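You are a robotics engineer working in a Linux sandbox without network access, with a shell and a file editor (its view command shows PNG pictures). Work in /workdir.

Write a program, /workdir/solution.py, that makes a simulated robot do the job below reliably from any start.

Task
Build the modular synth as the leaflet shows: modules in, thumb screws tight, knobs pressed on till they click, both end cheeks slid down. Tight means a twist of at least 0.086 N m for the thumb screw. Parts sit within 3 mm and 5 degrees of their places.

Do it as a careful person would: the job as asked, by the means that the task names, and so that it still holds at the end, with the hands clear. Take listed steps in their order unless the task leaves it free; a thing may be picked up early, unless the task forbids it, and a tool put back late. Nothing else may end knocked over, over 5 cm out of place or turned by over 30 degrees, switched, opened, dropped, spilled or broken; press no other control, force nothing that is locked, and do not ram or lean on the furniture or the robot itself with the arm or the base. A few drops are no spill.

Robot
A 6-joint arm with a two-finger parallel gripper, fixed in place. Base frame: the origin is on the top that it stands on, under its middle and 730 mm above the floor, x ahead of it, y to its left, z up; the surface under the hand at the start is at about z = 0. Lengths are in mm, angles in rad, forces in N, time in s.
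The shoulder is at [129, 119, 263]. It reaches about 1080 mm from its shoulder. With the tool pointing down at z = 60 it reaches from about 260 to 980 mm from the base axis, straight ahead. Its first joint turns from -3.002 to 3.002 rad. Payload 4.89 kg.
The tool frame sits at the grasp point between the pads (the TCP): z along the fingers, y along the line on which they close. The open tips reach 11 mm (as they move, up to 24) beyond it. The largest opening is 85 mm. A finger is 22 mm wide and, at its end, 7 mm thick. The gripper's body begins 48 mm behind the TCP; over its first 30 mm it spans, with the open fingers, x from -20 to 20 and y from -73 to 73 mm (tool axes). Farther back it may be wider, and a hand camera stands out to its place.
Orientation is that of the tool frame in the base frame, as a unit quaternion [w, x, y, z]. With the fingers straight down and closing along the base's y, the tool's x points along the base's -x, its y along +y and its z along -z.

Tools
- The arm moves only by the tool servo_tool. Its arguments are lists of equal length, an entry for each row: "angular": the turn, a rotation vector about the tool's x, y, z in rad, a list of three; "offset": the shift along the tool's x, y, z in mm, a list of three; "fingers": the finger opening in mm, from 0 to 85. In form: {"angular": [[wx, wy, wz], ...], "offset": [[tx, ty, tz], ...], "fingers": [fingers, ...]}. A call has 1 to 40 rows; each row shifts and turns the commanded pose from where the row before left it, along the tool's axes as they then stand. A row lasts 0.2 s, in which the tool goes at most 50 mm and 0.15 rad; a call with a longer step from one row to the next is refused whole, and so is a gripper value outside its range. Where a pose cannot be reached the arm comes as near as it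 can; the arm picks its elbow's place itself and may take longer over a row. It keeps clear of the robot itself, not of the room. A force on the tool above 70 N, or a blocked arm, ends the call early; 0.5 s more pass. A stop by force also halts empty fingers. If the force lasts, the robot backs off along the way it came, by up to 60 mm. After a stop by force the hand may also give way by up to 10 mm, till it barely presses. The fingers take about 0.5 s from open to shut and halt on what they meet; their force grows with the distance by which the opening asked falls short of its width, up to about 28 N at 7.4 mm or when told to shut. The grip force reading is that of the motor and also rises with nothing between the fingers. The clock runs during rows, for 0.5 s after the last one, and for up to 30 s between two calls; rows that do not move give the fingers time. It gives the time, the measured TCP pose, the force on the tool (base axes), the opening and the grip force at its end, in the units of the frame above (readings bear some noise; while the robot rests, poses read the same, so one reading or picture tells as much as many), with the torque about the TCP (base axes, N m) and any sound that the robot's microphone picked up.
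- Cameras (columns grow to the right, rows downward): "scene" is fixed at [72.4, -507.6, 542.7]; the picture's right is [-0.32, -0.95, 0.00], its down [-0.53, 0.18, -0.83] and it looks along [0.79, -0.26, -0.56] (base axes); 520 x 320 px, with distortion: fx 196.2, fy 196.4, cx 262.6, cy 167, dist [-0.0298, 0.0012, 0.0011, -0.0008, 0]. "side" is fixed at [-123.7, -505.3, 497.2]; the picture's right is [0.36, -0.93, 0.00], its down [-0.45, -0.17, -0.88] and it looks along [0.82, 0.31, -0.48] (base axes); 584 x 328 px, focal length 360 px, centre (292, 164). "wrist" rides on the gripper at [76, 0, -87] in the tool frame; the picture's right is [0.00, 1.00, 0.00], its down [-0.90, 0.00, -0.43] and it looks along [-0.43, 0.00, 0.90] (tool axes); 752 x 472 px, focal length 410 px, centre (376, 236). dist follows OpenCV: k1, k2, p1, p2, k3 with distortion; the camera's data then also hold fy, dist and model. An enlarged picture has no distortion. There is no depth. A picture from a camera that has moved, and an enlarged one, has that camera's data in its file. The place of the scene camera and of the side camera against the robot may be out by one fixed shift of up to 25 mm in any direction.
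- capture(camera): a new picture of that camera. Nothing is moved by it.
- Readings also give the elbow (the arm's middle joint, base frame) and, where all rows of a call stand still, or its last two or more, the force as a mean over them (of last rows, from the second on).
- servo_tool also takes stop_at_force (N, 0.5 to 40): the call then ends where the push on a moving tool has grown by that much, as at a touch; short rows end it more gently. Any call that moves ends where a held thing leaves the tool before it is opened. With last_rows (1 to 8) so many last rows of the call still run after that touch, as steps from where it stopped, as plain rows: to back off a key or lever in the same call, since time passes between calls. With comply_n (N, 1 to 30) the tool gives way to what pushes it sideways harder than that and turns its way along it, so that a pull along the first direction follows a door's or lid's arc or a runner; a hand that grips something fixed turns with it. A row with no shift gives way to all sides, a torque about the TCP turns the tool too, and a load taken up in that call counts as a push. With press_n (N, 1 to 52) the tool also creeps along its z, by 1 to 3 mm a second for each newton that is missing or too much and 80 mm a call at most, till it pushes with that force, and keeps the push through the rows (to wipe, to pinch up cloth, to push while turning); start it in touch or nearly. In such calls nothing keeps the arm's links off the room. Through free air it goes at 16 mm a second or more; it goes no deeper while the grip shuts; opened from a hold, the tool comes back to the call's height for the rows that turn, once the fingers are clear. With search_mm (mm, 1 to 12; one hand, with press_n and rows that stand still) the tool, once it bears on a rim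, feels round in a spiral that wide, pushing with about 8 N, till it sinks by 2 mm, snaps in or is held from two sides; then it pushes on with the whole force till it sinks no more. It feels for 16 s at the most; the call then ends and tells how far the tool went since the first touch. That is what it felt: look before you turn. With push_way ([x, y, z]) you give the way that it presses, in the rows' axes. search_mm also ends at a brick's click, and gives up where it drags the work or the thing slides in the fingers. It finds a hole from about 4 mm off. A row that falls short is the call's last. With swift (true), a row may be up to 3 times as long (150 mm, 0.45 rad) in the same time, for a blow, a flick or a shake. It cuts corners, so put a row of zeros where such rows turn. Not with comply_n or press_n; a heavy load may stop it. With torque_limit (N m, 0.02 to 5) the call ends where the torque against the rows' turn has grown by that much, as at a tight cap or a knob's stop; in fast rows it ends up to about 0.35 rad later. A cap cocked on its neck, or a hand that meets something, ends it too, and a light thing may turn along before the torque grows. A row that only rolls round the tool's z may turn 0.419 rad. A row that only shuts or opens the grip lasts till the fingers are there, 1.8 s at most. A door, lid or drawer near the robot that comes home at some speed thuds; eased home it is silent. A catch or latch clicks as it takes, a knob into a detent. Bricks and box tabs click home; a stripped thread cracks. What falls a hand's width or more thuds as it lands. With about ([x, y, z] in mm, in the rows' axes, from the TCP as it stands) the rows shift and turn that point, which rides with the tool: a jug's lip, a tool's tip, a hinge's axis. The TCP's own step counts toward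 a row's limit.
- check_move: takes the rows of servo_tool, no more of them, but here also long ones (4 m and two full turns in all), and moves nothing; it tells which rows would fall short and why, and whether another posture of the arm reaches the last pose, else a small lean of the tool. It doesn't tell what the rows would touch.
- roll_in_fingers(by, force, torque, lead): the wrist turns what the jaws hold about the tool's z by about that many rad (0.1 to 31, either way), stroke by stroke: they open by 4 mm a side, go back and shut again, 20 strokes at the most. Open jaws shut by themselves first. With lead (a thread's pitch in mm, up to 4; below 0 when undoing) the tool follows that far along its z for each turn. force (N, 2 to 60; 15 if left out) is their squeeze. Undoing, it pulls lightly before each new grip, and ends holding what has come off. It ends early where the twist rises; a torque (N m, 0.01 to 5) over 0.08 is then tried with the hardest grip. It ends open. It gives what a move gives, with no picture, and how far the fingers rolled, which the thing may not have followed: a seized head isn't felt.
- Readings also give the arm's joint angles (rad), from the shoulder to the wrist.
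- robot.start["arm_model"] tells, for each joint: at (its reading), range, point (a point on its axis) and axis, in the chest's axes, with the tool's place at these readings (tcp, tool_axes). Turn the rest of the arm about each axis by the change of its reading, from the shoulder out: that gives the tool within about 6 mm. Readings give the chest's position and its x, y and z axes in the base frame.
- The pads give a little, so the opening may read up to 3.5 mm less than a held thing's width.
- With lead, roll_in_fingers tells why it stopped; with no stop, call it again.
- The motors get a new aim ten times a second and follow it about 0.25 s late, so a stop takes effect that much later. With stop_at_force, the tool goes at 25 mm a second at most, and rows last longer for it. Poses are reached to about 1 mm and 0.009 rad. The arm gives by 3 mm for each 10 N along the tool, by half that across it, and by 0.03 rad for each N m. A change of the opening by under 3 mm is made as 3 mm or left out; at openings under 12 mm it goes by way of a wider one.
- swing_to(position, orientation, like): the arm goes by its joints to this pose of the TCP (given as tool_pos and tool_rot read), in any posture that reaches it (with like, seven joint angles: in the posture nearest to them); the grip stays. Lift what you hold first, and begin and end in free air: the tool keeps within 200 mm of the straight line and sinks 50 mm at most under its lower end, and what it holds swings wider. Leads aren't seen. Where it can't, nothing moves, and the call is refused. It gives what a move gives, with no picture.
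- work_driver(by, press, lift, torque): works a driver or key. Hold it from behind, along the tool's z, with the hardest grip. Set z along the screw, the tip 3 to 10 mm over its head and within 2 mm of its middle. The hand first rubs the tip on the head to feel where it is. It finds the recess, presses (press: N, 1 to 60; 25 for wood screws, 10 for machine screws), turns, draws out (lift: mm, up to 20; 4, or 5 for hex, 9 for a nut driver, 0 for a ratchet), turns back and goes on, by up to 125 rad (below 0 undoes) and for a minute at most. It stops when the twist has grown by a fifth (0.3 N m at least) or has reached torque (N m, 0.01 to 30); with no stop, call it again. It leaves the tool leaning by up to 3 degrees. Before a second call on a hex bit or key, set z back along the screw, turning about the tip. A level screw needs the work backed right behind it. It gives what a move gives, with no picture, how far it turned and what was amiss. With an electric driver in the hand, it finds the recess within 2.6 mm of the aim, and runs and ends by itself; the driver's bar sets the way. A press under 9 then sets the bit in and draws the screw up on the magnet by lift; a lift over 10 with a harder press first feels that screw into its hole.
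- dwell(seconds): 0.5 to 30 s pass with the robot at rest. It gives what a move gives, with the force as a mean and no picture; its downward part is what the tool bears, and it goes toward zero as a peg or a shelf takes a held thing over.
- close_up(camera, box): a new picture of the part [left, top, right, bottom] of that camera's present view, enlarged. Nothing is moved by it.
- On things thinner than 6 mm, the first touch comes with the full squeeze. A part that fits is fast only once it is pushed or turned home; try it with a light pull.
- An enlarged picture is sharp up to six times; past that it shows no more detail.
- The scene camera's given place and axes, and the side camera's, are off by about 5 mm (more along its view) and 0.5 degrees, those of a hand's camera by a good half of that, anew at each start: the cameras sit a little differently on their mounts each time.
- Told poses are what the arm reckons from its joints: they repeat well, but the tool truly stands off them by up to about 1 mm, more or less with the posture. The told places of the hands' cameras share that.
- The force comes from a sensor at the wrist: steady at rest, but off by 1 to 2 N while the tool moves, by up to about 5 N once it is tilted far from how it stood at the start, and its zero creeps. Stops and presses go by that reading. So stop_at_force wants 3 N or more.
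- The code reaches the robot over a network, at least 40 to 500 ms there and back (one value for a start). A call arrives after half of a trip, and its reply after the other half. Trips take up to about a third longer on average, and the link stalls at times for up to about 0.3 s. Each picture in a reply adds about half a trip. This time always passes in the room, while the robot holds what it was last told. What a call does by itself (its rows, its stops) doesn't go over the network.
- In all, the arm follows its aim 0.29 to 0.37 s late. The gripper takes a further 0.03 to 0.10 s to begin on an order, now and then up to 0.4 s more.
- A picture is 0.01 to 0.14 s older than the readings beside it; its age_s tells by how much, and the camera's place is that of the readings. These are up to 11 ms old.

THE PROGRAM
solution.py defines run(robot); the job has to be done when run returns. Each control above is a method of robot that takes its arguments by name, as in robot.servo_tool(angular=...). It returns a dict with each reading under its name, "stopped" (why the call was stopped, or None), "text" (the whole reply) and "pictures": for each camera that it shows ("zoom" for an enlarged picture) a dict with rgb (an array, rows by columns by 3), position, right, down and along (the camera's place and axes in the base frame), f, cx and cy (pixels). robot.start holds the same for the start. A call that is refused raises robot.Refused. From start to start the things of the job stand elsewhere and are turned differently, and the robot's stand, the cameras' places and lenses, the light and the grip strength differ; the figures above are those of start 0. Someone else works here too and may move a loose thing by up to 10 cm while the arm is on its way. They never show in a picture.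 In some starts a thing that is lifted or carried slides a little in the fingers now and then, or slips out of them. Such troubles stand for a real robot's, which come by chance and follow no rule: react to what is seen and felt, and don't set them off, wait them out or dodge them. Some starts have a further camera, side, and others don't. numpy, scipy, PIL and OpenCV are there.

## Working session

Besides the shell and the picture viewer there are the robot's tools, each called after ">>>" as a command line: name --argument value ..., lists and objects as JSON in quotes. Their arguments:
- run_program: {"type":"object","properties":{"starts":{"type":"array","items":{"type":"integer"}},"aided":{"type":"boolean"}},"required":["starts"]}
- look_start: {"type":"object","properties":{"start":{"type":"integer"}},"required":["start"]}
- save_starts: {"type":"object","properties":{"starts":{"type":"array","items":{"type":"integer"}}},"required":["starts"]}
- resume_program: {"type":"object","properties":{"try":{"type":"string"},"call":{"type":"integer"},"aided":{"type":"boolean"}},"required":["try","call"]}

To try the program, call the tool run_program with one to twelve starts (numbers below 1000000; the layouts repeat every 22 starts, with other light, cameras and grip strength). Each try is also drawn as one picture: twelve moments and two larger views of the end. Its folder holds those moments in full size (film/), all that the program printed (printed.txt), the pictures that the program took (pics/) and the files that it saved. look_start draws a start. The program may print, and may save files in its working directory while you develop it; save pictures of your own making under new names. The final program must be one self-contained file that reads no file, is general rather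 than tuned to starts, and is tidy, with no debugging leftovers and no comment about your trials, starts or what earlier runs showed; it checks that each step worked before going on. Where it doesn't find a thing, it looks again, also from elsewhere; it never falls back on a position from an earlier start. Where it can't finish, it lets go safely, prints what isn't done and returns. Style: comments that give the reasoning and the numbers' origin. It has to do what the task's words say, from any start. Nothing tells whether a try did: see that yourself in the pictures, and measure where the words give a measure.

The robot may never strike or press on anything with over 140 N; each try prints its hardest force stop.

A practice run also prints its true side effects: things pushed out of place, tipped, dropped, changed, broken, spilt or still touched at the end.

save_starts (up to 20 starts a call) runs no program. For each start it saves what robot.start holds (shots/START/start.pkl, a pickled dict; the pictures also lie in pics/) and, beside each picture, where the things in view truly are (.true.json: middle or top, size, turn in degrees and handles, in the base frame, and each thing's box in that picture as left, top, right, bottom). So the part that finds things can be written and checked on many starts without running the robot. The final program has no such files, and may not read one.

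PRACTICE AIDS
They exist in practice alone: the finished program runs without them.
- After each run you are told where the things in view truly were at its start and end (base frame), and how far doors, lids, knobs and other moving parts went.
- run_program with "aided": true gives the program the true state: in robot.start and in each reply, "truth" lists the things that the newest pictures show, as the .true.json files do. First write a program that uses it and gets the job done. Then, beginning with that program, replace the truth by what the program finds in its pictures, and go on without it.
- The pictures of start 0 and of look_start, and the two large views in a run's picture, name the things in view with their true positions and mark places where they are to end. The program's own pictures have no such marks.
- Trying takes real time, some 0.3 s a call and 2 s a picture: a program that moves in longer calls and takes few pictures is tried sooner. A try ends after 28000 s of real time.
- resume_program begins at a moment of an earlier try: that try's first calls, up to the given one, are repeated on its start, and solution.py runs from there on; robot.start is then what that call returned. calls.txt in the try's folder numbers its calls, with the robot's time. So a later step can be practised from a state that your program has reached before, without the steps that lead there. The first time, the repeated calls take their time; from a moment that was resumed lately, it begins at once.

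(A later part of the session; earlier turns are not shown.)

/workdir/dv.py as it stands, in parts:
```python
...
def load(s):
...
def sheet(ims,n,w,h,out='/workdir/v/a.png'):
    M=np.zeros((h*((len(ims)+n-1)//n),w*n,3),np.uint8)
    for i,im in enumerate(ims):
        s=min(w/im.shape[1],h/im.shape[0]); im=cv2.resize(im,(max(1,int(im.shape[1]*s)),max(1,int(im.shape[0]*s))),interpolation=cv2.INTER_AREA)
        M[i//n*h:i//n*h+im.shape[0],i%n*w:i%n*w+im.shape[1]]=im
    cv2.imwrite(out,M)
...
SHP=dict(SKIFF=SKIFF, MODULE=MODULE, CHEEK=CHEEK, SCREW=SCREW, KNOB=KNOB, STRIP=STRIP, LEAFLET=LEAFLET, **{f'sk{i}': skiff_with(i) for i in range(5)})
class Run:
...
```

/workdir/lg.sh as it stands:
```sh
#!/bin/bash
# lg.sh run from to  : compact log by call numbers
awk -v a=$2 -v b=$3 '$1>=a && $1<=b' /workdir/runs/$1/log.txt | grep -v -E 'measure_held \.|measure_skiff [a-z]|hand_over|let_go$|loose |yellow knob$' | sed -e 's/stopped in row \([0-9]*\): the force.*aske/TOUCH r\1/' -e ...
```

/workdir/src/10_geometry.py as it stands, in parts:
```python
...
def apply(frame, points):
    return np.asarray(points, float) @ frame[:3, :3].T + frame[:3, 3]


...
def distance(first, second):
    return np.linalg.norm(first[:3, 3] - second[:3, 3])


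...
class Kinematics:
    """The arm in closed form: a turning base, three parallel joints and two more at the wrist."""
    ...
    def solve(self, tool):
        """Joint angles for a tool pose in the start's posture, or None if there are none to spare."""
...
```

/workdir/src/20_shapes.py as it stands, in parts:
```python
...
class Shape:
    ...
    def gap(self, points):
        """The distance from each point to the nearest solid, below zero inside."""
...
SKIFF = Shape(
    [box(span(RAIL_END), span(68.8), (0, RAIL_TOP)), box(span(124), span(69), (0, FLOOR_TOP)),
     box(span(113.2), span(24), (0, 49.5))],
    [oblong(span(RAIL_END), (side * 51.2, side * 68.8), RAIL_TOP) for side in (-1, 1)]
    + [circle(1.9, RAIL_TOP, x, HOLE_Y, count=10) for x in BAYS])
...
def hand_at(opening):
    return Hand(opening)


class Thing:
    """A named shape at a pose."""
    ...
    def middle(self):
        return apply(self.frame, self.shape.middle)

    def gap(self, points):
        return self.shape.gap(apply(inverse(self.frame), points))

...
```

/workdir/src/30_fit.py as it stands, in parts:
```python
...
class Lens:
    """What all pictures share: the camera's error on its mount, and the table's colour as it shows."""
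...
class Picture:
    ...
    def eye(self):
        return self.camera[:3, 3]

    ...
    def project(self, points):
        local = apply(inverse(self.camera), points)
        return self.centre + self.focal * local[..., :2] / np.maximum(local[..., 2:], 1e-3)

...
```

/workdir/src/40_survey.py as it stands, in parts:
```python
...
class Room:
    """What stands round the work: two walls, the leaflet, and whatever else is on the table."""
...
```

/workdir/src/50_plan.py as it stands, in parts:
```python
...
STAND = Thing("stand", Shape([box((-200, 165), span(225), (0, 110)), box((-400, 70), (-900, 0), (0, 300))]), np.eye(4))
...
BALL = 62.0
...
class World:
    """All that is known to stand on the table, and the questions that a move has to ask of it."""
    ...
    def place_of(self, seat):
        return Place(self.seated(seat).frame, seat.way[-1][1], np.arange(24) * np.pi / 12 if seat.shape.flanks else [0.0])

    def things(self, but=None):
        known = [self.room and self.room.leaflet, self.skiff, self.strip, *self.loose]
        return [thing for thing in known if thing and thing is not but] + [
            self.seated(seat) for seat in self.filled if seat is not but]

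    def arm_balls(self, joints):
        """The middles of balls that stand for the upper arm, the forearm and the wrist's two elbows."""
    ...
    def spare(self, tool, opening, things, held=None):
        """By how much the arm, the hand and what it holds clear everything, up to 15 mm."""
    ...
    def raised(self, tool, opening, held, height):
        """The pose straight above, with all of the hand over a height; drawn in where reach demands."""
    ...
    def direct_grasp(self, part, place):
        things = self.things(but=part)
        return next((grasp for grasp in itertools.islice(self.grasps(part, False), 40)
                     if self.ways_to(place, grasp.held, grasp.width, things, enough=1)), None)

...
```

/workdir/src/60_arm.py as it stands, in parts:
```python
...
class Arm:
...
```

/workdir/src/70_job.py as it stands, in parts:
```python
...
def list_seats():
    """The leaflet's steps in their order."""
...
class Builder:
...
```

```bash
cd /workdir && ./lg.sh 022_start17 176 203 190; echo; ./lg.sh 022_start19 108 123 190; echo; ./lg.sh 022_start20 146 158 190
```

```text
 176 p62 510 merit 0.71 in measure_seated
 176 p62 510 -> -4.94 TRUE [497.0, -279.0, 56.0] yaw 157.0 tilt 0
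 176 p62 510 build thumb screw of the filter
 176 p62 510 fetch thumb screw of the filter
 176 p62 510 inspect <screw [ 326.8 -301.4 8. ] yaw 50.5 z[0.64, 0.77, 0.0]>
 177 p62 512 ~servo n5 f -> [337.4, -311.1, 160.8] w85.3 F[0.5, -0.5, -0.1] 
 178 p63 512 best_of 0.32 screw
 178 p63 512 best_of 0.69 screw
 178 p63 512 -> True <screw [ 327.4 -302.1 8. ] yaw 48.9 z[0.66, 0.75, 0.0]> TRUE [327.0, -301.0, 8.0] yaw 49.0 tilt 91
 178 p63 512 take <screw [ 327.4 -302.1 8. ] yaw 48.9 z[0.66, 0.75, 0.0]> grasp(tilt 45 w16 o32 askew False)
 179 p63 516 ~servo n15 f -> [361.0, -264.2, 105.2] w31.5 F[-4.0, 0.1, 2.3] 
 180 p64 516 merit 0.61 in take
 181 p64 521 ~servo n19 f4.0 -> [338.5, -289.0, 25.8] w31.5 F[-3.4, 0.6, 3.2] 
 182 p64 522 ~servo n3 f -> [338.5, -288.9, 25.8] w16.0 F[-3.4, 0.7, 3.2] 
 183 p64 525 ~servo n9 f -> [355.5, -267.9, 103.7] w16.0 F[-4.0, 0.5, 2.1] 
 183 p64 525 insert thumb screw of the filter
 184 p64 530 ~servo n19 f -> [485.4, -219.2, 125.1] w16.0 F[-1.0, -1.6, 2.8] 
 185 p65 530 fit_held 0.78 moved 3.6 4.8deg
 185 p65 530 held [ 5.7 -0.4 35.6] [-0.764, 0.003, -0.645] <screw [ 501.5 -234.3 107.7] yaw -42.2 z[0.07, -0.05, 1.0]> TRUE [498.0, -231.0, 108.0] yaw 134.0 tilt 2
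 185 p65 530 support 0.63 in measure_skiff
 185 p65 530 skiff <skiff [ 554.9 -201.6 26.6] yaw 91.7> seat <screw [ 497.1 -229.3 56.7] yaw 91.8>
 186 p65 532 ~servo n6 f8.0 -> [479.0, -206.4, 87.0] w16.0 F[-1.2, -1.9, 3.8] 
 187 p65 534 ~servo n7 f4.0 -> [479.4, -206.9, 82.0] w16.0 F[-0.4, -1.5, 3.9] TOUCH r7
 187 p65 534 measure_hole thumb screw of the filter
 188 p66 534 fit_held 0.86 moved 0.8 1.1deg
 188 p66 534 held [ 5.8 -0.3 36.3] [-0.751, 0.005, -0.66] <screw [ 496.9 -223. 66. ] yaw -42.2 z[-0.01, 0.01, 1.0]> TRUE [494.0, -219.0, 66.0] yaw 134.0 tilt 4
 188 p66 534 support 0.77 in measure_hole
 188 p66 534 skiff <skiff [ 556.7 -203.9 25.9] yaw 91.7> seat <screw [ 498.9 -231.6 56. ] yaw 91.8>
 189 p66 536 ~servo n5 f -> [481.1, -215.5, 85.0] w16.0 F[-0.9, -1.3, 3.3] 
 190 p66 538 ~servo n6 f6.0 -> [481.9, -215.4, 78.5] w16.0 F[-1.4, -1.3, 4.4] 
 191 p67 538 fit_held 0.81 moved 0.6 0.4deg
 191 p67 538 held [ 5.6 -0.4 36.8] [-0.747, 0.005, -0.665] <screw [ 499.3 -231.7 61.8] yaw -42.2> TRUE [496.0, -228.0, 62.0] yaw 134.0 tilt 2
 192 p67 540 ~servo n3 f -> [481.9, -215.4, 78.4] w24.4 F[-1.1, -1.4, 4.1] 
 193 p67 542 ~servo n7 f -> [481.2, -215.1, 147.8] w24.4 F[-0.7, -1.5, 3.5] 
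 193 p67 542 finish thumb screw of the filter 0
 193 p67 542 measure_seated thumb screw of the filter
 194 p67 544 ~servo n6 f -> [463.2, -214.9, 203.8] w85.3 F[0.2, -1.2, 0.5] 
 195 p68 544 merit 0.54 in measure_seated
 195 p68 544 -> -2.22 TRUE [496.0, -228.0, 60.0] yaw 133.0 tilt 0
 195 p68 544 tighten thumb screw of the filter -2.22
 196 p68 546 ~servo n5 f -> [498.9, -231.3, 123.9] w27.9 F[0.1, -0.2, 0.3] 
 197 p69 546 support 0.63 in measure_skiff
 197 p69 546 skiff <skiff [ 555.1 -201.2 25.9] yaw 92.1> seat <screw [ 496.9 -229. 56. ] yaw 91.9>
 198 p69 549 ~servo n13 f4.0 -> [497.2, -228.9, 79.0] w27.9 F[-0.6, -0.2, 0.7] 
 199 p69 611 ~roll_ n0 f -> [495.1, -227.9, 78.2] w24.4 F[0.1, -0.2, -0.2] fingers rolled: 18.326
 200 p69 671 ~roll_ n0 f -> [494.5, -227.2, 78.5] w23.1 F[-0.3, -0.4, -0.2] fingers rolled: 9.617
 201 p69 725 ~roll_ n0 f -> [494.3, -227.0, 78.3] w24.4 F[-0.2, 0.0, 0.2] the twist at the wrist rose to the torque asked for fingers rolled: 7.889
 202 p69 727 ~servo n5 f -> [494.5, -226.8, 138.6] w24.4 F[0.0, -0.3, -0.2] 
 202 p69 727 measure_seated thumb screw of the filter
 203 p69 729 ~servo n5 f -> [461.0, -212.9, 204.0] w85.3 F[0.5, -0.9, 0.8] 

 108 p41 218 ~servo n19 f4.0 -> [378.5, -41.9, 27.5] w32.4 F[-0.3, 1.8, -0.5] 
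 109 p41 220 ~servo n3 f -> [378.5, -41.9, 27.4] w15.5 F[-0.6, 1.3, -0.5] 
 110 p41 222 ~servo n9 f -> [378.6, -41.8, 110.6] w15.5 F[-0.7, 0.6, -0.6] 
 110 p41 222 insert thumb screw of the oscillator
 111 p41 229 ~servo n27 f -> [644.7, -343.6, 122.0] w15.5 F[-1.0, 0.2, -0.2] 
 112 p42 229 fit_held 0.86 moved 4.1 3.3deg
 112 p42 229 held [12.3 -0.7 35.7] [-0.85, -0.006, -0.526] <screw [ 644.6 -366.5 103.3] yaw -88.2 z[-0.0, -0.06, 1.0]> TRUE [646.0, -362.0, 104.0] yaw 96.0 tilt 2
 112 p42 229 support 0.79 in measure_skiff
 112 p42 229 skiff <skiff [ 567.2 -308.2 25.5] yaw -177.9> seat <screw [ 646.3 -364.2 55.5] yaw -177.8>
 113 p42 231 ~servo n5 f8.0 -> [638.4, -339.8, 87.6] w15.5 F[-0.9, 0.5, -0.4] 
 114 p42 233 ~servo n7 f4.0 -> [638.5, -339.9, 82.6] w15.5 F[-0.6, -0.2, 1.0] TOUCH r6
 114 p42 233 measure_hole thumb screw of the oscillator
 115 p43 233 fit_held 0.67 moved 0.5 0.5deg
 115 p43 233 held [12.3 -0.5 36.2] [-0.846, -0.006, -0.533] <screw [ 638.6 -364.2 65. ] yaw -88.1> TRUE [640.0, -360.0, 66.0] yaw 96.0 tilt 2
 115 p43 233 support 0.72 in measure_hole
 115 p43 233 skiff <skiff [ 567.4 -312.5 25. ] yaw -177.9> seat <screw [ 646.5 -368.5 55. ] yaw -177.8>
 116 p43 235 ~servo n5 f -> [646.5, -343.8, 85.8] w15.5 F[-0.7, 0.5, -0.7] 
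 117 p43 237 ~servo n6 f6.0 -> [646.6, -342.9, 80.0] w15.5 F[-0.5, 2.1, 0.8] TOUCH r6
 118 p44 237 fit_held 0.40 moved 10.4 7.1deg
 118 p44 237 held [ 2.1 -0.4 38. ] [-0.774, -0.004, -0.633] <screw [ 647. -372.5 69.8] yaw -88.0 z[0.0, 0.12, 0.99]> TRUE [648.0, -363.0, 63.0] yaw 96.0 tilt 1
 119 p44 238 ~servo n2 f -> [646.5, -342.9, 80.1] w15.5 F[-0.8, 1.7, 0.3] 
 120 p44 240 ~servo n3 f8.0 -> [642.9, -342.4, 83.0] w15.5 F[-0.1, 1.1, 0.1] TOUCH r3
 121 p44 241 ~servo n8 f4.0 -> [642.9, -342.4, 82.5] w15.5 F[0.0, 0.3, 0.8] TOUCH r4
 121 p44 241 measure_hole thumb screw of the oscillator
 122 p45 241 fit_held 0.58 moved 0.6 0.5deg
 122 p45 241 held [ 2.6 -0.8 38. ] [-0.779, -0.004, -0.627] <screw [ 643.2 -370.8 69.4] yaw -87.8 z[-0.01, 0.03, 1.0]> TRUE [645.0, -362.0, 64.0] yaw 98.0 tilt 4
 122 p45 241 !!! Trouble the screw's tip met something 4 mm above the panel
 122 p45 241 withdraw
 123 p45 245 ~servo n15 f12.0 -> [642.8, -343.6, 152.6] w15.5 F[-0.3, 0.5, -1.0] 
 123 p45 245 survey

 146 p51 442 merit 0.67 in take
 147 p51 447 ~servo n19 f4.0 -> [503.8, -0.4, 26.9] w31.7 F[-0.2, 0.3, 1.2] 
 148 p51 448 ~servo n3 f -> [503.8, -0.4, 26.9] w15.8 F[-0.6, 0.8, 0.9] 
 149 p51 451 ~servo n9 f -> [503.5, 0.0, 109.9] w15.8 F[-0.2, 0.2, 0.1] 
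 149 p51 451 insert thumb screw of the filter
 150 p51 459 ~servo n36 f -> [600.3, -268.7, 123.7] w15.8 F[2.4, -0.5, -0.4] 
 151 p52 459 fit_held 0.77 moved 1.8 0.4deg
 151 p52 459 held [10.7 -0.5 32.1] [-0.815, -0.0, -0.579] <screw [ 600.3 -288.8 108.5] yaw -88.4> TRUE [601.0, -287.0, 108.0] yaw 90.0 tilt 1
 151 p52 459 support 0.70 in measure_skiff
 151 p52 459 skiff <skiff [ 572.7 -231.3 26.5] yaw -178.4> seat <screw [ 600. -289.1 56.7] yaw -178.3>
 152 p52 462 ~servo n5 f8.0 -> [593.1, -268.6, 87.2] w15.8 F[2.2, 0.1, -0.2] 
 153 p52 464 ~servo n7 f4.0 -> [593.1, -268.4, 82.1] w15.8 F[2.2, 0.3, 0.5] TOUCH r7
 153 p52 464 measure_hole thumb screw of the filter
 154 p53 464 fit_held 0.73 moved 0.6 0.1deg
 154 p53 464 held [10.9 -0.4 31.5] [-0.816, -0.002, -0.578] <screw [ 593.3 -288. 67.1] yaw -88.3> TRUE [593.0, -287.0, 66.0] yaw 90.0 tilt 1
 154 p53 464 support 0.79 in measure_hole
 154 p53 464 skiff <skiff [ 572.7 -231.6 26.8] yaw -178.4> seat <screw [ 600. -289.3 57.1] yaw -178.3>
 155 p53 465 ~servo n4 f -> [599.5, -269.6, 85.1] w15.8 F[2.4, 0.3, -0.5] 
 156 p53 467 ~servo n6 f6.0 -> [599.5, -269.9, 77.7] w15.8 F[0.4, 0.3, 0.1] 
 157 p54 467 fit_held 0.34 moved 8.5 14.6deg
 157 p54 467 !!! Trouble the screw does not sit in the fingers as it should
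 157 p54 467 withdraw
 158 p54 471 ~servo n15 f12.0 -> [600.3, -269.5, 148.1] w15.8 F[2.1, 0.2, -0.8] 
 158 p54 471 survey
```

```bash
cd /workdir && ./lg.sh 022_start19 522 552 190
```

```text
 522 p186 1609 ~servo n4 f -> [624.6, -139.0, 115.3] w35.3 F[-0.4, -0.8, 1.4] 
 523 p187 1609 merit 0.71 in take
 524 p187 1613 ~servo n19 f4.0 -> [624.9, -139.4, 30.9] w35.3 F[-0.2, -0.7, 0.9] 
 525 p187 1615 ~servo n3 f -> [624.9, -139.4, 30.8] w18.7 F[0.2, -0.6, 1.0] 
 526 p187 1617 ~servo n9 f -> [624.8, -139.1, 114.1] w18.7 F[0.1, -0.7, 0.2] 
 526 p187 1617 insert rear blue knob
 527 p187 1620 ~servo n10 f -> [540.6, -332.9, 139.8] w18.7 F[-0.3, -0.1, 0.6] 
 528 p188 1620 fit_held 0.87 moved 4.9 0.2deg
 528 p188 1620 held [-0.5 -0.5 32.7] [-0.0, 0.004, -1.0] <blue knob [ 540.3 -333.6 115.6] yaw -58.4> TRUE [541.0, -333.0, 118.0] yaw -6.0 tilt 1
 528 p188 1620 support 0.77 in measure_skiff
 528 p188 1620 skiff <skiff [ 565.5 -307.1 25.5] yaw -178.7> seat <blue knob [ 540.4 -332.8 65.6] yaw -178.8>
 529 p188 1623 ~servo n5 f8.0 -> [541.0, -332.8, 109.7] w18.7 F[-0.5, -0.7, 0.7] 
 530 p189 1623 fit_held 0.86 moved 0.5 0.2deg
 530 p189 1623 held [-0.3 -0.9 32.7] [-0.004, 0.005, -1.0] <blue knob [ 540.2 -333.4 85.5] yaw -58.4> TRUE [542.0, -333.0, 88.0] yaw -6.0 tilt 1
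 530 p189 1623 support 0.71 in measure_skiff
 530 p189 1623 skiff <skiff [ 565.6 -306.7 25.5] yaw -178.6> seat <blue knob [ 540.2 -332.6 65.6] yaw -178.9>
 531 p189 1624 ~servo n2 f -> [540.7, -332.7, 107.4] w18.7 F[-1.3, -0.6, 0.9] 
 532 p189 1626 ~servo n8 f10.0 -> [540.7, -332.6, 97.5] w18.7 F[-0.1, -0.2, 1.3] 
 533 p190 1626 fit_held 0.86 moved 0.3 0.2deg
 533 p190 1626 held [-0.6 -0.9 32.5] [-0.0, 0.006, -1.0] <blue knob [ 540. -333.4 73.5] yaw -58.4> TRUE [542.0, -333.0, 75.0] yaw -6.0 tilt 1
 534 p190 1628 ~servo n4 f -> [541.6, -332.4, 105.5] w18.7 F[-0.4, -0.4, 0.6] 
 535 p190 1630 ~servo n2 f8.0 -> [540.9, -332.5, 109.8] w18.7 F[-0.3, -1.1, 0.7] 
 536 p191 1630 fit_held 0.86 moved 0.2 0.1deg
 536 p191 1630 held [-0.5 -0.7 32.4] [-0.001, 0.006, -1.0] <blue knob [ 540.4 -333.2 85.9] yaw -58.4> TRUE [542.0, -332.0, 88.0] yaw -6.0 tilt 1
 536 p191 1630 support 0.74 in measure_skiff
 536 p191 1630 skiff <skiff [ 565.5 -307.3 25.5] yaw -178.9> seat <blue knob [ 540.4 -332.8 65.6] yaw -178.9>
 537 p191 1631 ~servo n2 f -> [540.8, -332.4, 107.3] w18.7 F[-0.1, -1.0, 1.1] 
 538 p191 1633 ~servo n8 f10.0 -> [540.7, -332.4, 97.1] w18.7 F[-0.6, -0.8, 1.2] 
 539 p192 1633 fit_held 0.86 moved 0.1 0.2deg
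 539 p192 1633 held [-0.4 -0.7 32.5] [-0.005, 0.006, -1.0] <blue knob [ 540.1 -333.1 73.1] yaw -58.4> TRUE [542.0, -332.0, 75.0] yaw -6.0 tilt 1
 540 p192 1635 ~servo n4 f -> [540.8, -332.1, 105.7] w18.7 F[0.5, -1.2, 0.1] 
 541 p192 1636 ~servo n2 f8.0 -> [540.5, -332.4, 109.7] w18.7 F[-0.5, -0.3, 1.0] 
 542 p193 1636 fit_held 0.87 moved 0.2 0.3deg
 542 p193 1636 held [-0.4 -0.5 32.4] [0.0, 0.005, -1.0] <blue knob [ 540.1 -333. 85.8] yaw -58.4> TRUE [541.0, -332.0, 88.0] yaw -6.0 tilt 1
 542 p193 1636 support 0.70 in measure_skiff
 542 p193 1636 skiff <skiff [ 565.8 -307.1 25.5] yaw -178.8> seat <blue knob [ 540.4 -332.8 65.6] yaw -178.9>
 543 p193 1638 ~servo n2 f -> [539.6, -333.1, 107.5] w18.7 F[0.0, -0.6, 1.0] 
 544 p193 1640 ~servo n8 f10.0 -> [540.0, -332.8, 98.2] w18.7 F[1.0, 0.8, 3.7] 
 545 p194 1640 fit_held 0.86 moved 0.4 0.1deg
 545 p194 1640 held [-0.6 -0.6 32.3] [0.002, 0.006, -1.0] <blue knob [ 539.6 -333.6 74.4] yaw -58.4> TRUE [541.0, -333.0, 76.0] yaw -6.0 tilt 1
 546 p194 1642 ~servo n3 f -> [540.3, -333.0, 104.6] w18.7 F[-0.2, -0.8, 0.5] 
 547 p194 1643 ~servo n2 f8.0 -> [541.1, -332.8, 109.7] w18.7 F[-0.2, -0.8, 0.5] 
 548 p195 1643 fit_held 0.84 moved 0.4 0.3deg
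 548 p195 1643 held [-0.7 -0.8 32.6] [-0.004, 0.007, -1.0] <blue knob [ 540.4 -333.5 85.6] yaw -58.4> TRUE [542.0, -333.0, 88.0] yaw -6.0 tilt 0
 548 p195 1643 support 0.71 in measure_skiff
 548 p195 1643 skiff <skiff [ 565.7 -306.9 25.5] yaw -178.6> seat <blue knob [ 540.3 -332.8 65.6] yaw -178.9>
 549 p195 1644 ~servo n2 f -> [541.9, -332.7, 107.4] w18.7 F[-0.8, -0.7, 0.6] 
 550 p195 1646 ~servo n8 f10.0 -> [541.8, -332.6, 98.3] w18.7 F[-2.0, -0.3, 3.4] 
 551 p196 1646 fit_held 0.87 moved 0.4 0.1deg
 551 p196 1646 held [-0.4 -1. 32.3] [-0.001, 0.006, -1.0] <blue knob [ 541. -333.2 74.5] yaw -58.4> TRUE [543.0, -333.0, 76.0] yaw -6.0 tilt 1
 552 p196 1648 ~servo n3 f -> [542.3, -332.1, 104.5] w18.7 F[-0.1, -0.7, 0.5] 
```

```bash
cd /workdir && ./lg.sh 022_start19 498 522 170 | grep -v -E 'merit|best_of|fit_held|support'
```

```text
 498 p179 1567 ~servo n3 f -> [718.4, -43.3, 113.4] w35.3 F[-0.1, -1.1, 0.6] 
 500 p180 1572 ~servo n19 f4.0 -> [718.6, -43.5, 28.8] w35.3 F[-0.5, -0.6, 1.1] 
 501 p180 1574 ~servo n3 f -> [718.5, -43.5, 28.8] w18.7 F[-0.7, -0.9, 1.1] 
 502 p180 1576 ~servo n9 f -> [718.3, -43.4, 111.5] w18.7 F[-0.1, -0.3, 0.4] 
 503 p180 1580 ~servo n12 f -> [590.7, -281.9, 137.4] w18.7 F[0.1, -0.5, -0.3] 
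 504 p181 1580 held [-0.5 -0.6 30.7] [-0.009, 0.002, -1.0] <yellow knob [ 590. -282.6 115.3] yaw -74.0> TRUE [591.0, -282.0, 117.0] yaw 79.0 tilt 0
 504 p181 1580 skiff <skiff [ 565.7 -306.8 25.5] yaw -178.5> seat <yellow knob [ 590.6 -281.5 65.4] yaw -179.0>
 505 p181 1582 ~servo n5 f8.0 -> [591.2, -281.2, 105.2] w18.7 F[-0.1, -0.6, 0.6] 
 506 p182 1582 held [-0.6 -0.8 30.4] [-0.001, 0.003, -1.0] <yellow knob [ 590.4 -282.1 83.3] yaw -74.0> TRUE [592.0, -281.0, 85.0] yaw 79.0 tilt 1
 506 p182 1582 skiff <skiff [ 565.7 -306.8 25.5] yaw -178.5> seat <yellow knob [ 590.5 -281.5 65.4] yaw -179.0>
 507 p182 1584 ~servo n2 f -> [591.3, -281.3, 103.4] w18.7 F[-0.6, -0.5, 0.7] 
 508 p182 1586 ~servo n8 f10.0 -> [591.3, -281.6, 92.8] w18.7 F[-0.2, -0.6, 0.9] 
 509 p183 1586 held [-0.3 -0.7 30.3] [-0.004, 0.004, -1.0] <yellow knob [ 590.7 -282. 71. ] yaw -74.0> TRUE [592.0, -281.0, 73.0] yaw 79.0 tilt 1
 510 p183 1588 ~servo n3 f -> [591.3, -281.6, 92.8] w26.6 F[0.0, -0.8, 1.1] 
 511 p183 1590 ~servo n7 f -> [591.1, -280.7, 163.4] w26.6 F[0.2, -0.7, -0.1] 
 511 p183 1590 finish front yellow knob 3
 512 p183 1593 ~servo n11 f -> [516.6, -246.1, 196.7] w85.3 F[0.1, -2.0, 1.0] 
 513 p184 1593 -> 1.31 TRUE [592.0, -281.0, 67.0] yaw 80.0 tilt 0
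 513 p184 1593 press front yellow knob 1.31 22
 514 p184 1595 ~servo n7 f -> [589.7, -281.6, 131.3] w0.0 F[-0.6, -0.1, 0.6] 
 515 p184 1597 ~servo n5 f4.0 -> [590.3, -281.5, 105.0] w0.0 F[-0.2, -0.4, 1.1] 
 516 p184 1600 ~servo n12 f22 -> [590.7, -281.9, 97.1] w0.0 F[-5.3, 3.2, 20.0] heard: snap
 517 p184 1602 ~servo n5 f -> [590.2, -281.7, 141.7] w0.0 F[-0.2, -0.9, 0.2] 
 518 p184 1604 ~servo n7 f -> [516.9, -246.4, 197.8] w85.3 F[0.2, -1.4, 0.7] 
 519 p185 1604 -> 0.14 TRUE [592.0, -281.0, 66.0] yaw 80.0 tilt 0
 519 p185 1604 build rear blue knob
 519 p185 1604 fetch rear blue knob
 519 p185 1604 inspect <blue knob [ 625.2 -139.4 8.5] yaw 0.0>
 520 p185 1606 ~servo n7 f -> [638.5, -142.1, 162.8] w85.3 F[-0.2, -1.1, 1.1] 
 521 p186 1606 -> True <blue knob [ 624.9 -138.8 8.5] yaw 0.0> TRUE [626.0, -138.0, 9.0] yaw 53.0 tilt 0
 521 p186 1606 take <blue knob [ 624.9 -138.8 8.5] yaw 0.0> grasp(tilt 0 w19 o35 askew False)
 522 p186 1609 ~servo n4 f -> [624.6, -139.0, 115.3] w35.3 F[-0.4, -0.8, 1.4] 
```

```bash
cd /workdir && for p in "13 74" "13 177" "13 245" "15 57" "16 75" "16 104" "16 178" "16 207" "18 92" "20 385"; do set -- $p; echo "== $1"; awk -v a=$(($2-2)) -v b=$2 '$1>=a && $1<=b' runs/022_start$1/log.txt | grep -E 'servo|insert|put_down' | sed 's/  */ /g' | cut -c1-200; done; grep -n -A12 '^ *92' runs/022_start18/calls.txt | cut -c1-300 | head -5
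```

```text
== 13
 72 p29 170 ~servo n19 f4.0 -> [315.1, -391.7, 57.1] w28.4 F[0.0, 0.0, 0.1] 
 73 p29 171 ~servo n3 f -> [315.1, -391.7, 57.1] w12.1 F[0.3, 0.1, 0.1] 
 74 p29 174 ~servo n9 f -> [315.3, -391.5, 139.6] w0.0 F[0.1, -0.1, -0.6] stopped in row 9: the held thing left the tool; the commanded pose is 
== 13
 175 p66 406 ~servo n3 f -> [464.7, -12.9, 24.0] w15.7 F[-1.7, 3.1, -2.0] 
 176 p66 409 ~servo n9 f -> [464.1, -13.0, 107.1] w15.7 F[-1.2, 2.9, -2.5] 
 176 p66 409 insert thumb screw of the oscillator
 177 p66 412 ~servo n22 f -> [529.0, -133.2, 101.0] w0.0 F[-0.7, 2.4, -1.3] stopped in row 12: the held thing left the tool; the commanded pose is
== 13
 243 p88 721 ~servo n3 f -> [465.2, -13.6, 24.3] w15.7 F[-1.3, 3.5, -1.6] 
 244 p88 724 ~servo n9 f -> [464.2, -13.3, 107.1] w15.7 F[-1.3, 3.1, -2.6] 
 244 p88 724 insert thumb screw of the filter
 245 p88 728 ~servo n22 f -> [542.9, -129.2, 102.6] w0.0 F[-1.0, 2.1, -1.2] stopped in row 14: the held thing left the tool; the commanded pose is
== 15
 55 p23 136 ~servo n3 f -> [854.2, -279.1, 55.8] w12.0 F[-1.7, 0.2, 0.4] 
 56 p23 139 ~servo n9 f -> [853.8, -278.5, 138.6] w12.0 F[-1.6, -0.2, -1.1] 
 56 p23 139 insert filter module
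 57 p23 141 ~servo n9 f -> [731.1, -174.2, 157.8] w0.0 F[-0.6, -0.1, 0.3] stopped in row 7: the held thing left the tool; the commanded pose is heard: thud
== 16
 73 p29 133 ~servo n3 f -> [306.9, -196.8, 55.0] w12.0 F[1.9, -0.4, 0.8] 
 74 p29 135 ~servo n9 f -> [306.8, -196.4, 137.2] w12.0 F[1.6, 0.0, -1.9] 
 74 p29 135 insert envelope module
 75 p29 137 ~servo n11 f -> [413.2, -265.0, 155.2] w0.0 F[1.8, -0.3, -1.0] stopped in row 5: the held thing left the tool; the commanded pose is heard: thud
== 16
 102 p41 186 ~servo n3 f -> [343.3, -224.9, 55.7] w12.0 F[1.4, -0.7, 1.1] 
 103 p41 188 ~servo n9 f -> [342.9, -224.2, 139.3] w12.0 F[1.3, -1.0, -1.2] 
 103 p41 188 insert envelope module
 104 p41 190 ~servo n9 f -> [452.0, -251.5, 161.2] w0.0 F[1.5, -0.6, 0.9] stopped in row 5: the held thing left the tool; the commanded pose is heard: thud
== 16
 176 p66 342 ~servo n3 f -> [449.3, -50.2, 27.2] w15.9 F[0.9, 0.1, 0.6] 
 177 p66 345 ~servo n9 f -> [448.6, -49.8, 110.6] w15.9 F[1.4, 0.3, -0.8] 
 177 p66 345 insert thumb screw of the oscillator
 178 p66 346 ~servo n22 f -> [485.4, -85.0, 109.0] w0.0 F[1.1, 0.4, 0.3] stopped in row 5: the held thing left the tool; the commanded pose is heard: thud
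== 16
 205 p78 402 ~servo n3 f -> [409.4, -446.4, 27.9] w15.9 F[1.7, -1.3, 0.6] 
 206 p78 404 ~servo n9 f -> [409.5, -445.8, 111.3] w15.9 F[1.8, -1.5, -0.6] 
 206 p78 404 put_down .
 207 p78 406 ~servo n16 f -> [449.6, -328.6, 121.2] w0.0 F[1.4, -1.0, 0.4] stopped in row 5: the held thing left the tool; the commanded pose is 
== 18
 90 p35 236 ~servo n19 f4.0 -> [870.7, -289.8, 55.6] w28.1 F[-0.3, 0.0, 0.4] 
 91 p35 238 ~servo n3 f -> [870.9, -290.6, 56.0] w12.2 F[1.0, -0.3, 2.5] 
 92 p35 241 ~servo n9 f -> [870.3, -290.3, 139.0] w0.0 F[0.1, -0.4, -0.3] stopped in row 9: the held thing left the tool; the commanded pose is 
== 20
 383 p126 1320 ~servo n19 f4.0 -> [710.2, -342.8, 27.5] w35.3 F[-0.1, -0.2, 0.5] 
 384 p126 1322 ~servo n3 f -> [710.2, -342.8, 27.4] w18.8 F[-0.2, -0.1, 0.5] 
 385 p126 1323 ~servo n9 f -> [710.8, -343.5, 90.3] w0.0 F[-0.2, -0.3, 0.0] stopped in row 7: the held thing left the tool; the commanded pose is 
92:92 240.6 s servo_tool
93-93 244.7 s servo_tool
94-94 250.2 s servo_tool
95-95 250.6 s capture
96-96 253.3 s servo_tool
```

```bash
cd /workdir && ls runs/022_start18 | head -30; ./lg.sh 022_start13 74 104 170 | grep -v -E 'servo n[0-9]* f ->'; ./lg.sh 022_start16 268 276 170;  ./lg.sh 022_start16 338 346 170
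```

```text
calls.txt
events.pkl
film
film.png
log.txt
pics
printed.txt
solution.py
state_0000_build.pkl
state_0049_build.pkl
state_0067_build.pkl
state_0085_build.pkl
 74 p29 174 !!! Lost the envelope left the fingers
 74 p29 174 withdraw
 75 p29 178 ~servo n14 f12.0 -> [315.2, -391.1, 199.5] w0.0 F[0.3, 0.2, -0.3] 
 75 p29 178 survey
 95 p39 209 support 0.75 in survey
 95 p39 209 lens [-3.2 2.7 -1.1] skiff <skiff [ 677.6 -168.6 26.2] yaw 89.0> far 1092.0 leaflet [ 663.4 -453.4]
 95 p39 209 fetch envelope module
 95 p39 209 inspect <envelope [ 329. -388.3 23.8] yaw 7.9>
 97 p40 223 lead 28.7
 97 p40 223 -> True <envelope [ 329.8 -388.7 23.8] yaw 7.9> TRUE [329.0, -389.0, 24.0] yaw 8.0 tilt 0
 97 p40 223 take <envelope [ 329.8 -388.7 23.8] yaw 7.9> grasp(tilt 0 w12 o28 askew False)
 99 p41 225 merit 0.68 in take
 100 p41 231 ~servo n19 f4.0 -> [330.6, -388.2, 54.8] w28.1 F[-0.1, 1.2, -0.1] 
 103 p41 236 !!! Lost the fingers closed to 0 mm on the envelope, not to 12
 103 p41 236 withdraw
 104 p41 240 ~servo n14 f12.0 -> [330.9, -387.7, 199.5] w28.1 F[0.2, 0.7, -0.5] 
 104 p41 240 survey
 268 p98 667 ~servo n9 f -> [538.5, -391.2, 161.1] w85.2 F[1.7, 0.0, 0.5] 
 269 p99 667 best_of 0.68 screw
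 269 p99 667 best_of 0.68 screw
 269 p99 667 -> True <screw [ 527.2 -382.7 8. ] yaw -118.2 z[-0.47, -0.88, 0.0]> TRUE [527.0, -383.0, 8.0] yaw -31.0 tilt 91
 269 p99 667 bring_nearer <screw [ 527.2 -382.7 8. ] yaw -118.2 z[-0.47, -0.88, 0.0]>
 269 p99 667 take <screw [ 527.2 -382.7 8. ] yaw -118.2 z[-0.47, -0.88, 0.0]> grasp(tilt 47 w24 o40 askew True)
 270 p99 675 ~servo n9 f -> [560.4, -412.4, 109.1] w39.9 F[2.4, -0.2, 0.3] 
 271 p100 675 merit 0.64 in take
 272 p100 680 ~servo n19 f4.0 -> [536.4, -388.3, 30.7] w39.9 F[2.6, 0.0, -0.1] 
 273 p100 681 ~servo n3 f -> [536.4, -388.4, 30.7] w14.4 F[2.7, -0.6, 0.8] 
 274 p100 682 ~servo n3 f -> [536.4, -388.4, 30.7] w39.9 F[2.6, -0.5, -0.1] 
 275 p100 684 ~servo n6 f -> [561.0, -412.3, 108.2] w39.9 F[2.5, -0.1, -0.1] 
 275 p100 684 !!! Lost the fingers closed to 14 mm on the screw, not to 24
 275 p100 684 withdraw
 276 p100 688 ~servo n15 f12.0 -> [560.8, -412.1, 177.6] w39.9 F[2.8, -0.2, -0.7] 
 276 p100 688 survey
 338 p121 960 ~servo n22 f -> [938.9, -329.9, 100.2] w32.4 F[1.7, -1.3, 0.6] 
 339 p122 960 merit 0.66 in take
 340 p122 964 ~servo n19 f4.0 -> [953.1, -366.0, 25.3] w32.4 F[1.4, -0.9, 0.8] 
 341 p122 966 ~servo n3 f -> [953.1, -366.0, 25.3] w15.6 F[1.4, -1.2, 1.0] 
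 342 p122 968 ~servo n9 f -> [953.3, -365.6, 108.2] w15.6 F[1.7, -1.3, -0.2] 
 342 p122 968 put_down .
 343 p122 975 ~servo n28 f -> [419.8, -39.5, 54.9] w15.6 F[2.0, -1.4, 0.4] 
 344 p122 979 ~servo n18 f4.0 -> [420.1, -39.8, 25.1] w15.6 F[2.0, -1.4, 1.1] stopped in row 17: the force on the tool changed by as much as was ask
 345 p122 980 ~servo n3 f -> [420.1, -39.8, 25.0] w24.3 F[1.7, -1.5, 0.3] 
 346 p122 982 ~servo n7 f -> [419.9, -39.8, 95.0] w24.3 F[1.9, -1.3, -0.6] 
 346 p122 982 inspect <screw [420. -41.3 8. ] yaw 72.5 z[-0.09, -1.0, -0.0]>
 346 p122 982 !!! Blocked there is no free way for the arm
 346 p122 982 withdraw
```

```bash
cd /workdir
ls runs/022_start18/pics | sed -n 36,52p; python - <<'E'
from dv import *
R=Run('022_start18'); ims=[]
for i in (38,39,40,41):
    f=R.files[i-1]; j=json.load(open(f[:-3]+'json')); j['rgb']=cv2.imread(f)[...,::-1].copy(); P=Picture(j,Lens(),np.eye(4),85)
    u,v=P.project(np.array([786,-309,21.])).astype(int); im=cv2.imread(f)[max(v-80,0):v+80,max(u-100,0):u+100]; ims.append(cv2.resize(im,None,fx=2,fy=2,interpolation=cv2.INTER_CUBIC))
R=Run('022_start13')
for i in (103,104,105,107):
    f=R.files[i-1]; j=json.load(open(f[:-3]+'json')); j['rgb']=cv2.imread(f)[...,::-1].copy(); P=Picture(j,Lens(),np.eye(4),85)
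    u,v=P.project(np.array([592,-180,12.])).astype(int); im=cv2.imread(f)[max(v-40,0):v+40,max(u-50,0):u+50]
    if im.size: ims.append(cv2.resize(im,None,fx=4,fy=4,interpolation=cv2.INTER_CUBIC))
sheet(ims,4,400,320)
E
```

```text
039_zoom.png
042_zoom.json
042_zoom.png
045_zoom.json
045_zoom.png
053_zoom.json
053_zoom.png
055_zoom.json
055_zoom.png
060_zoom.json
060_zoom.png
065_zoom.json
065_zoom.png
067_zoom.json
067_zoom.png
070_zoom.json
070_zoom.png
```

View /workdir/v/a.png

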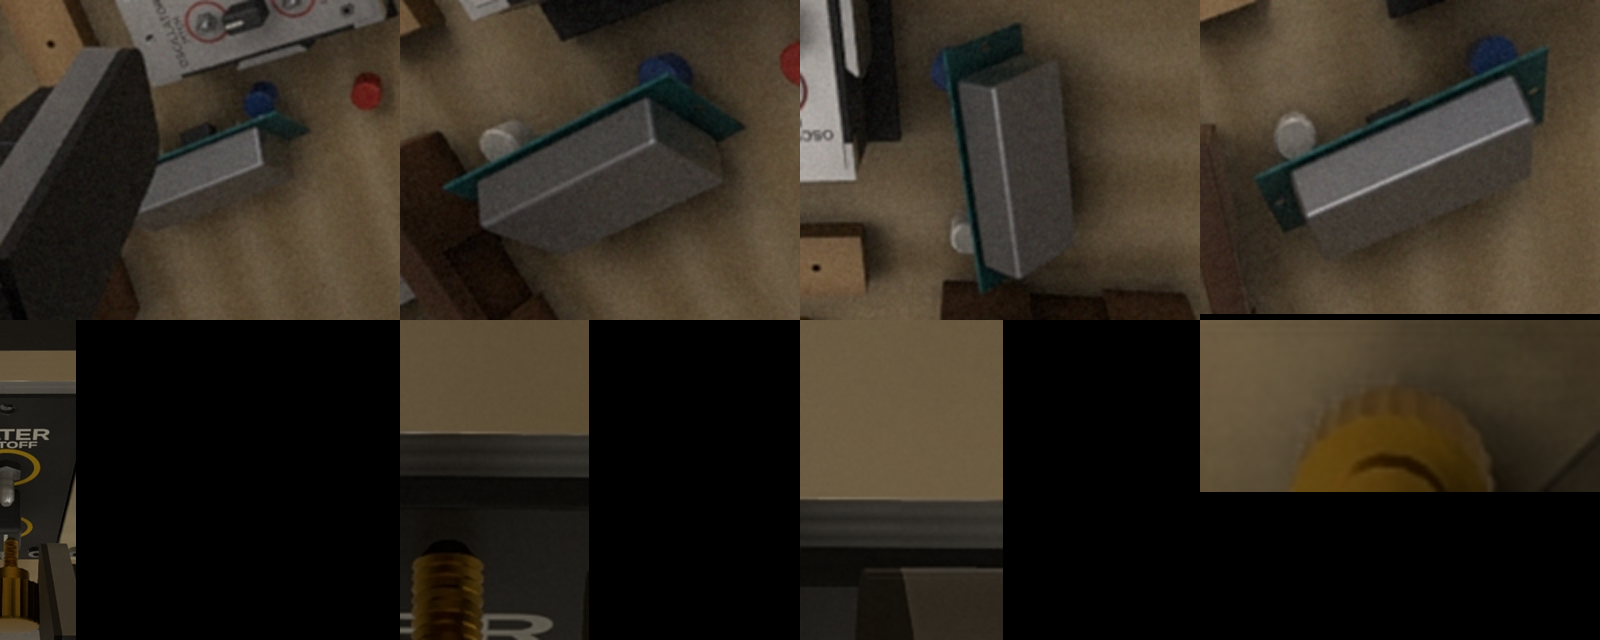

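```bash
cd /workdir && ./lg.sh 022_start17 124 129 150; ./lg.sh 022_start19 175 180 150;  ./lg.sh 022_start19 197 201 150; ./lg.sh 022_start19 259 262 150; ./lg.sh 022_start19 282 285 150; ./lg.sh 022_start20 262 267 150; ls runs/022_start16/state* runs/022_start19/state* | tr '\n' ' '
```

```text
 124 p42 276 ~servo n23 f -> [471.7, -106.2, 179.5] w84.8 F[0.6, -1.8, 1.5] 
 125 p43 276 merit 0.55 in measure_seated
 125 p43 276 -> 0.10 TRUE [552.0, -124.0, 50.0] yaw 93.0 tilt 0
 125 p43 276 build thumb screw of the oscillator
 125 p43 276 fetch thumb screw of the oscillator
 125 p43 276 inspect <screw [ 326.6 -301.7 8. ] yaw 50.2 z[0.64, 0.77, 0.0]>
 126 p43 278 ~servo n8 f -> [334.6, -310.2, 160.3] w84.8 F[-0.1, 0.1, -0.2] 
 127 p44 278 best_of 0.68 screw
 127 p44 278 best_of 0.68 screw
 127 p44 278 -> True <screw [ 327.2 -302.1 8. ] yaw 48.8 z[0.66, 0.75, 0.0]> TRUE [327.0, -301.0, 8.0] yaw 49.0 tilt 91
 127 p44 278 take <screw [ 327.2 -302.1 8. ] yaw 48.8 z[0.66, 0.75, 0.0]> grasp(tilt 54 w16 o32 askew False)
 127 p44 278 !!! Blocked there is no free way for the arm
 127 p44 278 withdraw
 128 p44 281 ~servo n9 f12.0 -> [335.4, -310.1, 200.2] w31.9 F[-0.2, 0.1, -0.5] 
 128 p44 281 survey
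 129 p44 284 ~servo n8 f -> [253.9, -95.8, 379.0] w84.8 F[-0.5, -0.1, -0.2] 
 175 p62 512 ~servo n11 f -> [573.9, -321.5, 185.0] w85.3 F[0.0, -1.8, 0.8] 
 176 p63 512 merit 0.73 in measure_seated
 176 p63 512 -> 1.48 TRUE [647.0, -362.0, 56.0] yaw 173.0 tilt 0
 176 p63 512 build thumb screw of the filter
 176 p63 512 fetch thumb screw of the filter
 176 p63 512 inspect <screw [ 721.6 -263.9 8. ] yaw 75.6 z[0.25, 0.97, 0.0]>
 177 p63 514 ~servo n6 f -> [734.6, -268.8, 160.4] w85.3 F[-0.6, -0.7, 0.2] 
 178 p64 514 best_of 0.65 screw
 178 p64 514 best_of 0.65 screw
 178 p64 514 -> True <screw [ 721.9 -263.8 8. ] yaw 74.4 z[0.27, 0.96, 0.0]> TRUE [723.0, -263.0, 8.0] yaw 75.0 tilt 91
 178 p64 514 take <screw [ 721.9 -263.8 8. ] yaw 74.4 z[0.27, 0.96, 0.0]> grasp(tilt 54 w16 o32 askew False)
 178 p64 514 !!! Blocked there is no free way for the arm
 178 p64 514 withdraw
 179 p64 517 ~servo n9 f12.0 -> [734.7, -268.7, 199.8] w32.0 F[-0.6, -0.4, -0.3] 
 179 p64 517 survey
 180 p64 521 ~servo n14 f -> [326.6, -181.4, 379.2] w85.3 F[-0.2, 0.0, -0.3] 
 197 p73 541 support 0.72 in survey
 197 p73 541 lens [-0.5 2.4 3.6] skiff <skiff [ 566.2 -305.4 25.1] yaw -178.6> far 992.0 leaflet [ 551.3 -492.5]
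 197 p73 541 fetch thumb screw of the filter
 197 p73 541 inspect <screw [ 777.5 -352.4 8. ] yaw 60.7 z[0.49, 0.87, 0.0]>
 198 p73 553 ~servo n15 f -> [790.7, -358.3, 159.9] w85.3 F[-0.5, -0.6, 0.2] 
 199 p74 553 best_of 0.66 screw
 199 p74 553 best_of 0.66 screw
 199 p74 553 -> True <screw [ 777.7 -352.5 8. ] yaw 59.3 z[0.51, 0.86, 0.0]> TRUE [779.0, -351.0, 8.0] yaw 60.0 tilt 91
 199 p74 553 take <screw [ 777.7 -352.5 8. ] yaw 59.3 z[0.51, 0.86, 0.0]> grasp(tilt 45 w16 o32 askew False)
 199 p74 553 !!! Blocked there is no free way for the arm
 199 p74 553 withdraw
 200 p74 556 ~servo n10 f12.0 -> [791.2, -358.6, 200.1] w32.0 F[-0.6, -1.4, -0.5] 
 200 p74 556 survey
 201 p74 560 ~servo n17 f -> [287.9, -95.2, 378.6] w85.3 F[-0.4, 0.4, -0.4] 
 259 p94 830 merit 0.66 in measure_seated
 259 p94 830 -> 0.66 TRUE [596.0, -365.0, 56.0] yaw -116.0 tilt 0
 259 p94 830 build thumb screw of the envelope
 259 p94 830 fetch thumb screw of the envelope
 259 p94 830 inspect <screw [ 721.8 -264.1 8. ] yaw 75.2 z[0.26, 0.97, 0.0]>
 260 p94 833 ~servo n7 f -> [734.4, -268.8, 160.4] w85.3 F[0.2, 0.0, 0.6] 
 261 p95 833 best_of 0.66 screw
 261 p95 833 best_of 0.66 screw
 261 p95 833 -> True <screw [ 722.1 -263.9 8. ] yaw 74.4 z[0.27, 0.96, 0.0]> TRUE [723.0, -263.0, 8.0] yaw 75.0 tilt 91
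 261 p95 833 take <screw [ 722.1 -263.9 8. ] yaw 74.4 z[0.27, 0.96, 0.0]> grasp(tilt 54 w16 o32 askew False)
 261 p95 833 !!! Blocked there is no free way for the arm
 261 p95 833 withdraw
 262 p95 837 ~servo n9 f12.0 -> [734.1, -268.5, 199.1] w32.4 F[0.5, 0.1, 0.3] 
 262 p95 837 survey
 282 p105 863 support 0.81 in survey
 282 p105 863 lens [-0.5 2.4 3.6] skiff <skiff [ 566.7 -307.2 25.1] yaw -177.7> far 992.0 leaflet [ 551.7 -493. ]
 282 p105 863 fetch thumb screw of the envelope
 282 p105 863 inspect <screw [ 721.5 -264. 8. ] yaw 75.5 z[0.25, 0.97, 0.0]>
 283 p105 874 ~servo n13 f -> [734.7, -267.7, 159.4] w85.3 F[-0.1, 0.4, 0.8] 
 284 p106 874 best_of 0.65 screw
 284 p106 874 best_of 0.65 screw
 284 p106 874 -> True <screw [ 721.7 -263.7 8. ] yaw 74.5 z[0.27, 0.96, 0.0]> TRUE [723.0, -263.0, 8.0] yaw 75.0 tilt 91
 284 p106 874 take <screw [ 721.7 -263.7 8. ] yaw 74.5 z[0.27, 0.96, 0.0]> grasp(tilt 54 w16 o32 askew False)
 284 p106 874 !!! Blocked there is no free way for the arm
 284 p106 874 withdraw
 285 p106 877 ~servo n10 f12.0 -> [735.1, -268.0, 200.1] w32.4 F[-0.1, 0.4, 0.3] 
 285 p106 877 survey
 262 p85 977 ~servo n6 f -> [477.1, -253.1, 186.4] w85.1 F[0.5, 0.7, -0.3] 
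 263 p86 977 merit 0.75 in measure_seated
 263 p86 977 -> -0.34 TRUE [548.0, -290.0, 56.0] yaw -98.0 tilt 0
 263 p86 977 build thumb screw of the amplifier
 263 p86 977 fetch thumb screw of the amplifier
 263 p86 977 inspect <screw [ 612.1 -106.2 8. ] yaw 77.1 z[0.22, 0.97, 0.0]>
 264 p86 980 ~servo n7 f -> [624.9, -108.0, 160.5] w85.1 F[-0.4, -0.4, 0.0] 
 265 p87 980 best_of 0.67 screw
 265 p87 980 best_of 0.27 screw
 265 p87 980 -> True <screw [ 612.6 -106.6 8. ] yaw 72.6 z[0.3, 0.95, 0.0]> TRUE [612.0, -106.0, 8.0] yaw 73.0 tilt 91
 265 p87 980 take <screw [ 612.6 -106.6 8. ] yaw 72.6 z[0.3, 0.95, 0.0]> grasp(tilt 45 w16 o32 askew False)
 265 p87 980 !!! Blocked there is no free way for the arm
 265 p87 980 withdraw
 266 p87 983 ~servo n9 f12.0 -> [625.5, -108.8, 199.1] w31.7 F[-0.1, 0.0, 0.0] 
 266 p87 983 survey
 267 p87 986 ~servo n11 f -> [325.9, -183.5, 379.1] w85.1 F[-0.3, -0.2, 0.3] 
runs/022_start16/state_0000_build.pkl runs/022_start16/state_0049_build.pkl runs/022_start16/state_0067_build.pkl runs/022_start16/state_0141_build.pkl runs/022_start16/state_0159_build.pkl runs/022_start16/state_0267_build.pkl runs/022_start16/state_0335_build.pkl runs/022_start19/state_0000_build.pkl runs/022_start19/state_0049_build.pkl runs/022_start19/state_0067_build.pkl runs/022_start19/state_0085_build.pkl runs/022_start19/state_0103_build.pkl runs/022_start19/state_0176_build.pkl runs/022_start19/state_0259_build.pkl runs/022_start19/state_0354_build.pkl runs/022_start19/state_0389_build.pkl runs/022_start19/state_0413_build.pkl runs/022_start19/state_0437_build.pkl runs/022_start19/state_0461_build.pkl runs/022_start19/state_0519_build.pkl 
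```

```bash
cd /workdir && cat > rs.py <<'E'
"""restore a Builder offline from a state file"""
from dv import *
import zlib,types
def dec(o,b):
    if isinstance(o,tuple) and o[0]=='T': return Thing(o[1],SHP.get(o[2],SKIFF),o[3])
    if isinstance(o,tuple) and o[0]=='S': return b.seats[o[1]]
    if isinstance(o,list): return [dec(x,b) for x in o]
    return o
def restore(path):
    s=pickle.loads(zlib.decompress(open(path,'rb').read())); b=Builder.__new__(Builder); b.seats=list_seats()
    k=Kinematics.__new__(Kinematics); k.__dict__.update(s['kin']); w=b.world=World(k)
    w.room=Room.__new__(Room); w.room.__dict__.update({k:dec(v,b) for k,v in s['room'].items()})
    for k,v in s['offsets']: w.offsets[dec(k,b)]=v
    for k,v in s['world'].items(): setattr(w,k,dec(v,b))
    b.lens=Lens(); b.lens.__dict__.update(s['lens']); return b
E
cat > t12.py <<'E'
from rs import *
def why(W,tool,opening):
    j=W.kinematics.solve(tool)
    if j is None: return 'nosolve'
    pts=apply(tool,hand_at(round(opening)).points); u,f,w=W.arm_balls(j)
    return f"sp {W.spare(tool,opening,W.things()):.1f} up {spatial.distance.cdist(u,pts).min()-1.5*BALL:.0f} fore {spatial.distance.cdist(f,pts).min()-BALL:.0f} stand {STAND.gap(np.vstack([f,w])).min()-BALL:.0f} j {np.round(j,2)}"
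for f,xy in (('runs/022_start19/state_0176_build.pkl',(721.9,-263.8)),('runs/022_start17/state_0125_build.pkl',(327,-302)),('runs/022_start20/state_0263_build.pkl',(612,-106))):
    b=restore(f); W=b.world; seat=next(s for s in b.seats if s not in W.filled); p=min(W.loose,key=lambda p:np.linalg.norm(p.middle[:2]-xy))
    g=W.direct_grasp(p,W.place_of(seat)); print(f,why(W,g.hover,g.opening)); print(why(W,g.tool,g.opening))
    for h in (90,170,280):
        e=W.raised(g.hover,g.opening,None,h); print(h,None if e is None else why(W,e,g.opening))
E
python t12.py
```

```text
runs/022_start19/state_0176_build.pkl sp 15.0 up 358 fore 18 stand 359 j [-0.21  0.91  1.45  2.3   2.51 -1.5 ]
sp 0.9 up 350 fore 24 stand 357 j [-0.26  1.04  1.45  2.51  2.51 -1.59]
90 sp 15.0 up 358 fore 18 stand 359 j [-0.21  0.89  1.45  2.28  2.51 -1.5 ]
170 sp 15.0 up 361 fore 18 stand 358 j [-0.21  0.77  1.43  2.14  2.51 -1.5 ]
280 sp 15.0 up 365 fore 18 stand 365 j [-0.21  0.64  1.34  1.92  2.51 -1.5 ]
runs/022_start17/state_0125_build.pkl sp 1.8 up 258 fore 2 stand 156 j [-0.55  0.5   2.33  2.64  2.5  -1.33]
sp 0.9 up 246 fore 17 stand 78 j [-0.64  0.78  2.34  3.05  2.51 -1.48]
90 sp 1.8 up 258 fore 2 stand 165 j [-0.55  0.47  2.33  2.6   2.5  -1.33]
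170 sp 1.8 up 259 fore 2 stand 195 j [-0.55  0.24  2.3   2.34  2.5  -1.33]
280 sp 1.8 up 263 fore 2 stand 233 j [-0.55  0.    2.18  1.98  2.5  -1.33]
runs/022_start20/state_0263_build.pkl sp 4.8 up 354 fore 5 stand 319 j [-0.04  0.65  1.83  2.29  2.34 -1.31]
sp 1.0 up 346 fore 10 stand 318 j [-0.09  0.8   1.86  2.54  2.35 -1.39]
90 sp 4.8 up 354 fore 5 stand 319 j [-0.04  0.63  1.83  2.27  2.34 -1.31]
170 sp 4.8 up 358 fore 5 stand 320 j [-0.04  0.49  1.79  2.1   2.34 -1.31]
280 sp 4.8 up 361 fore 5 stand 331 j [-0.04  0.35  1.67  1.83  2.34 -1.31]
```

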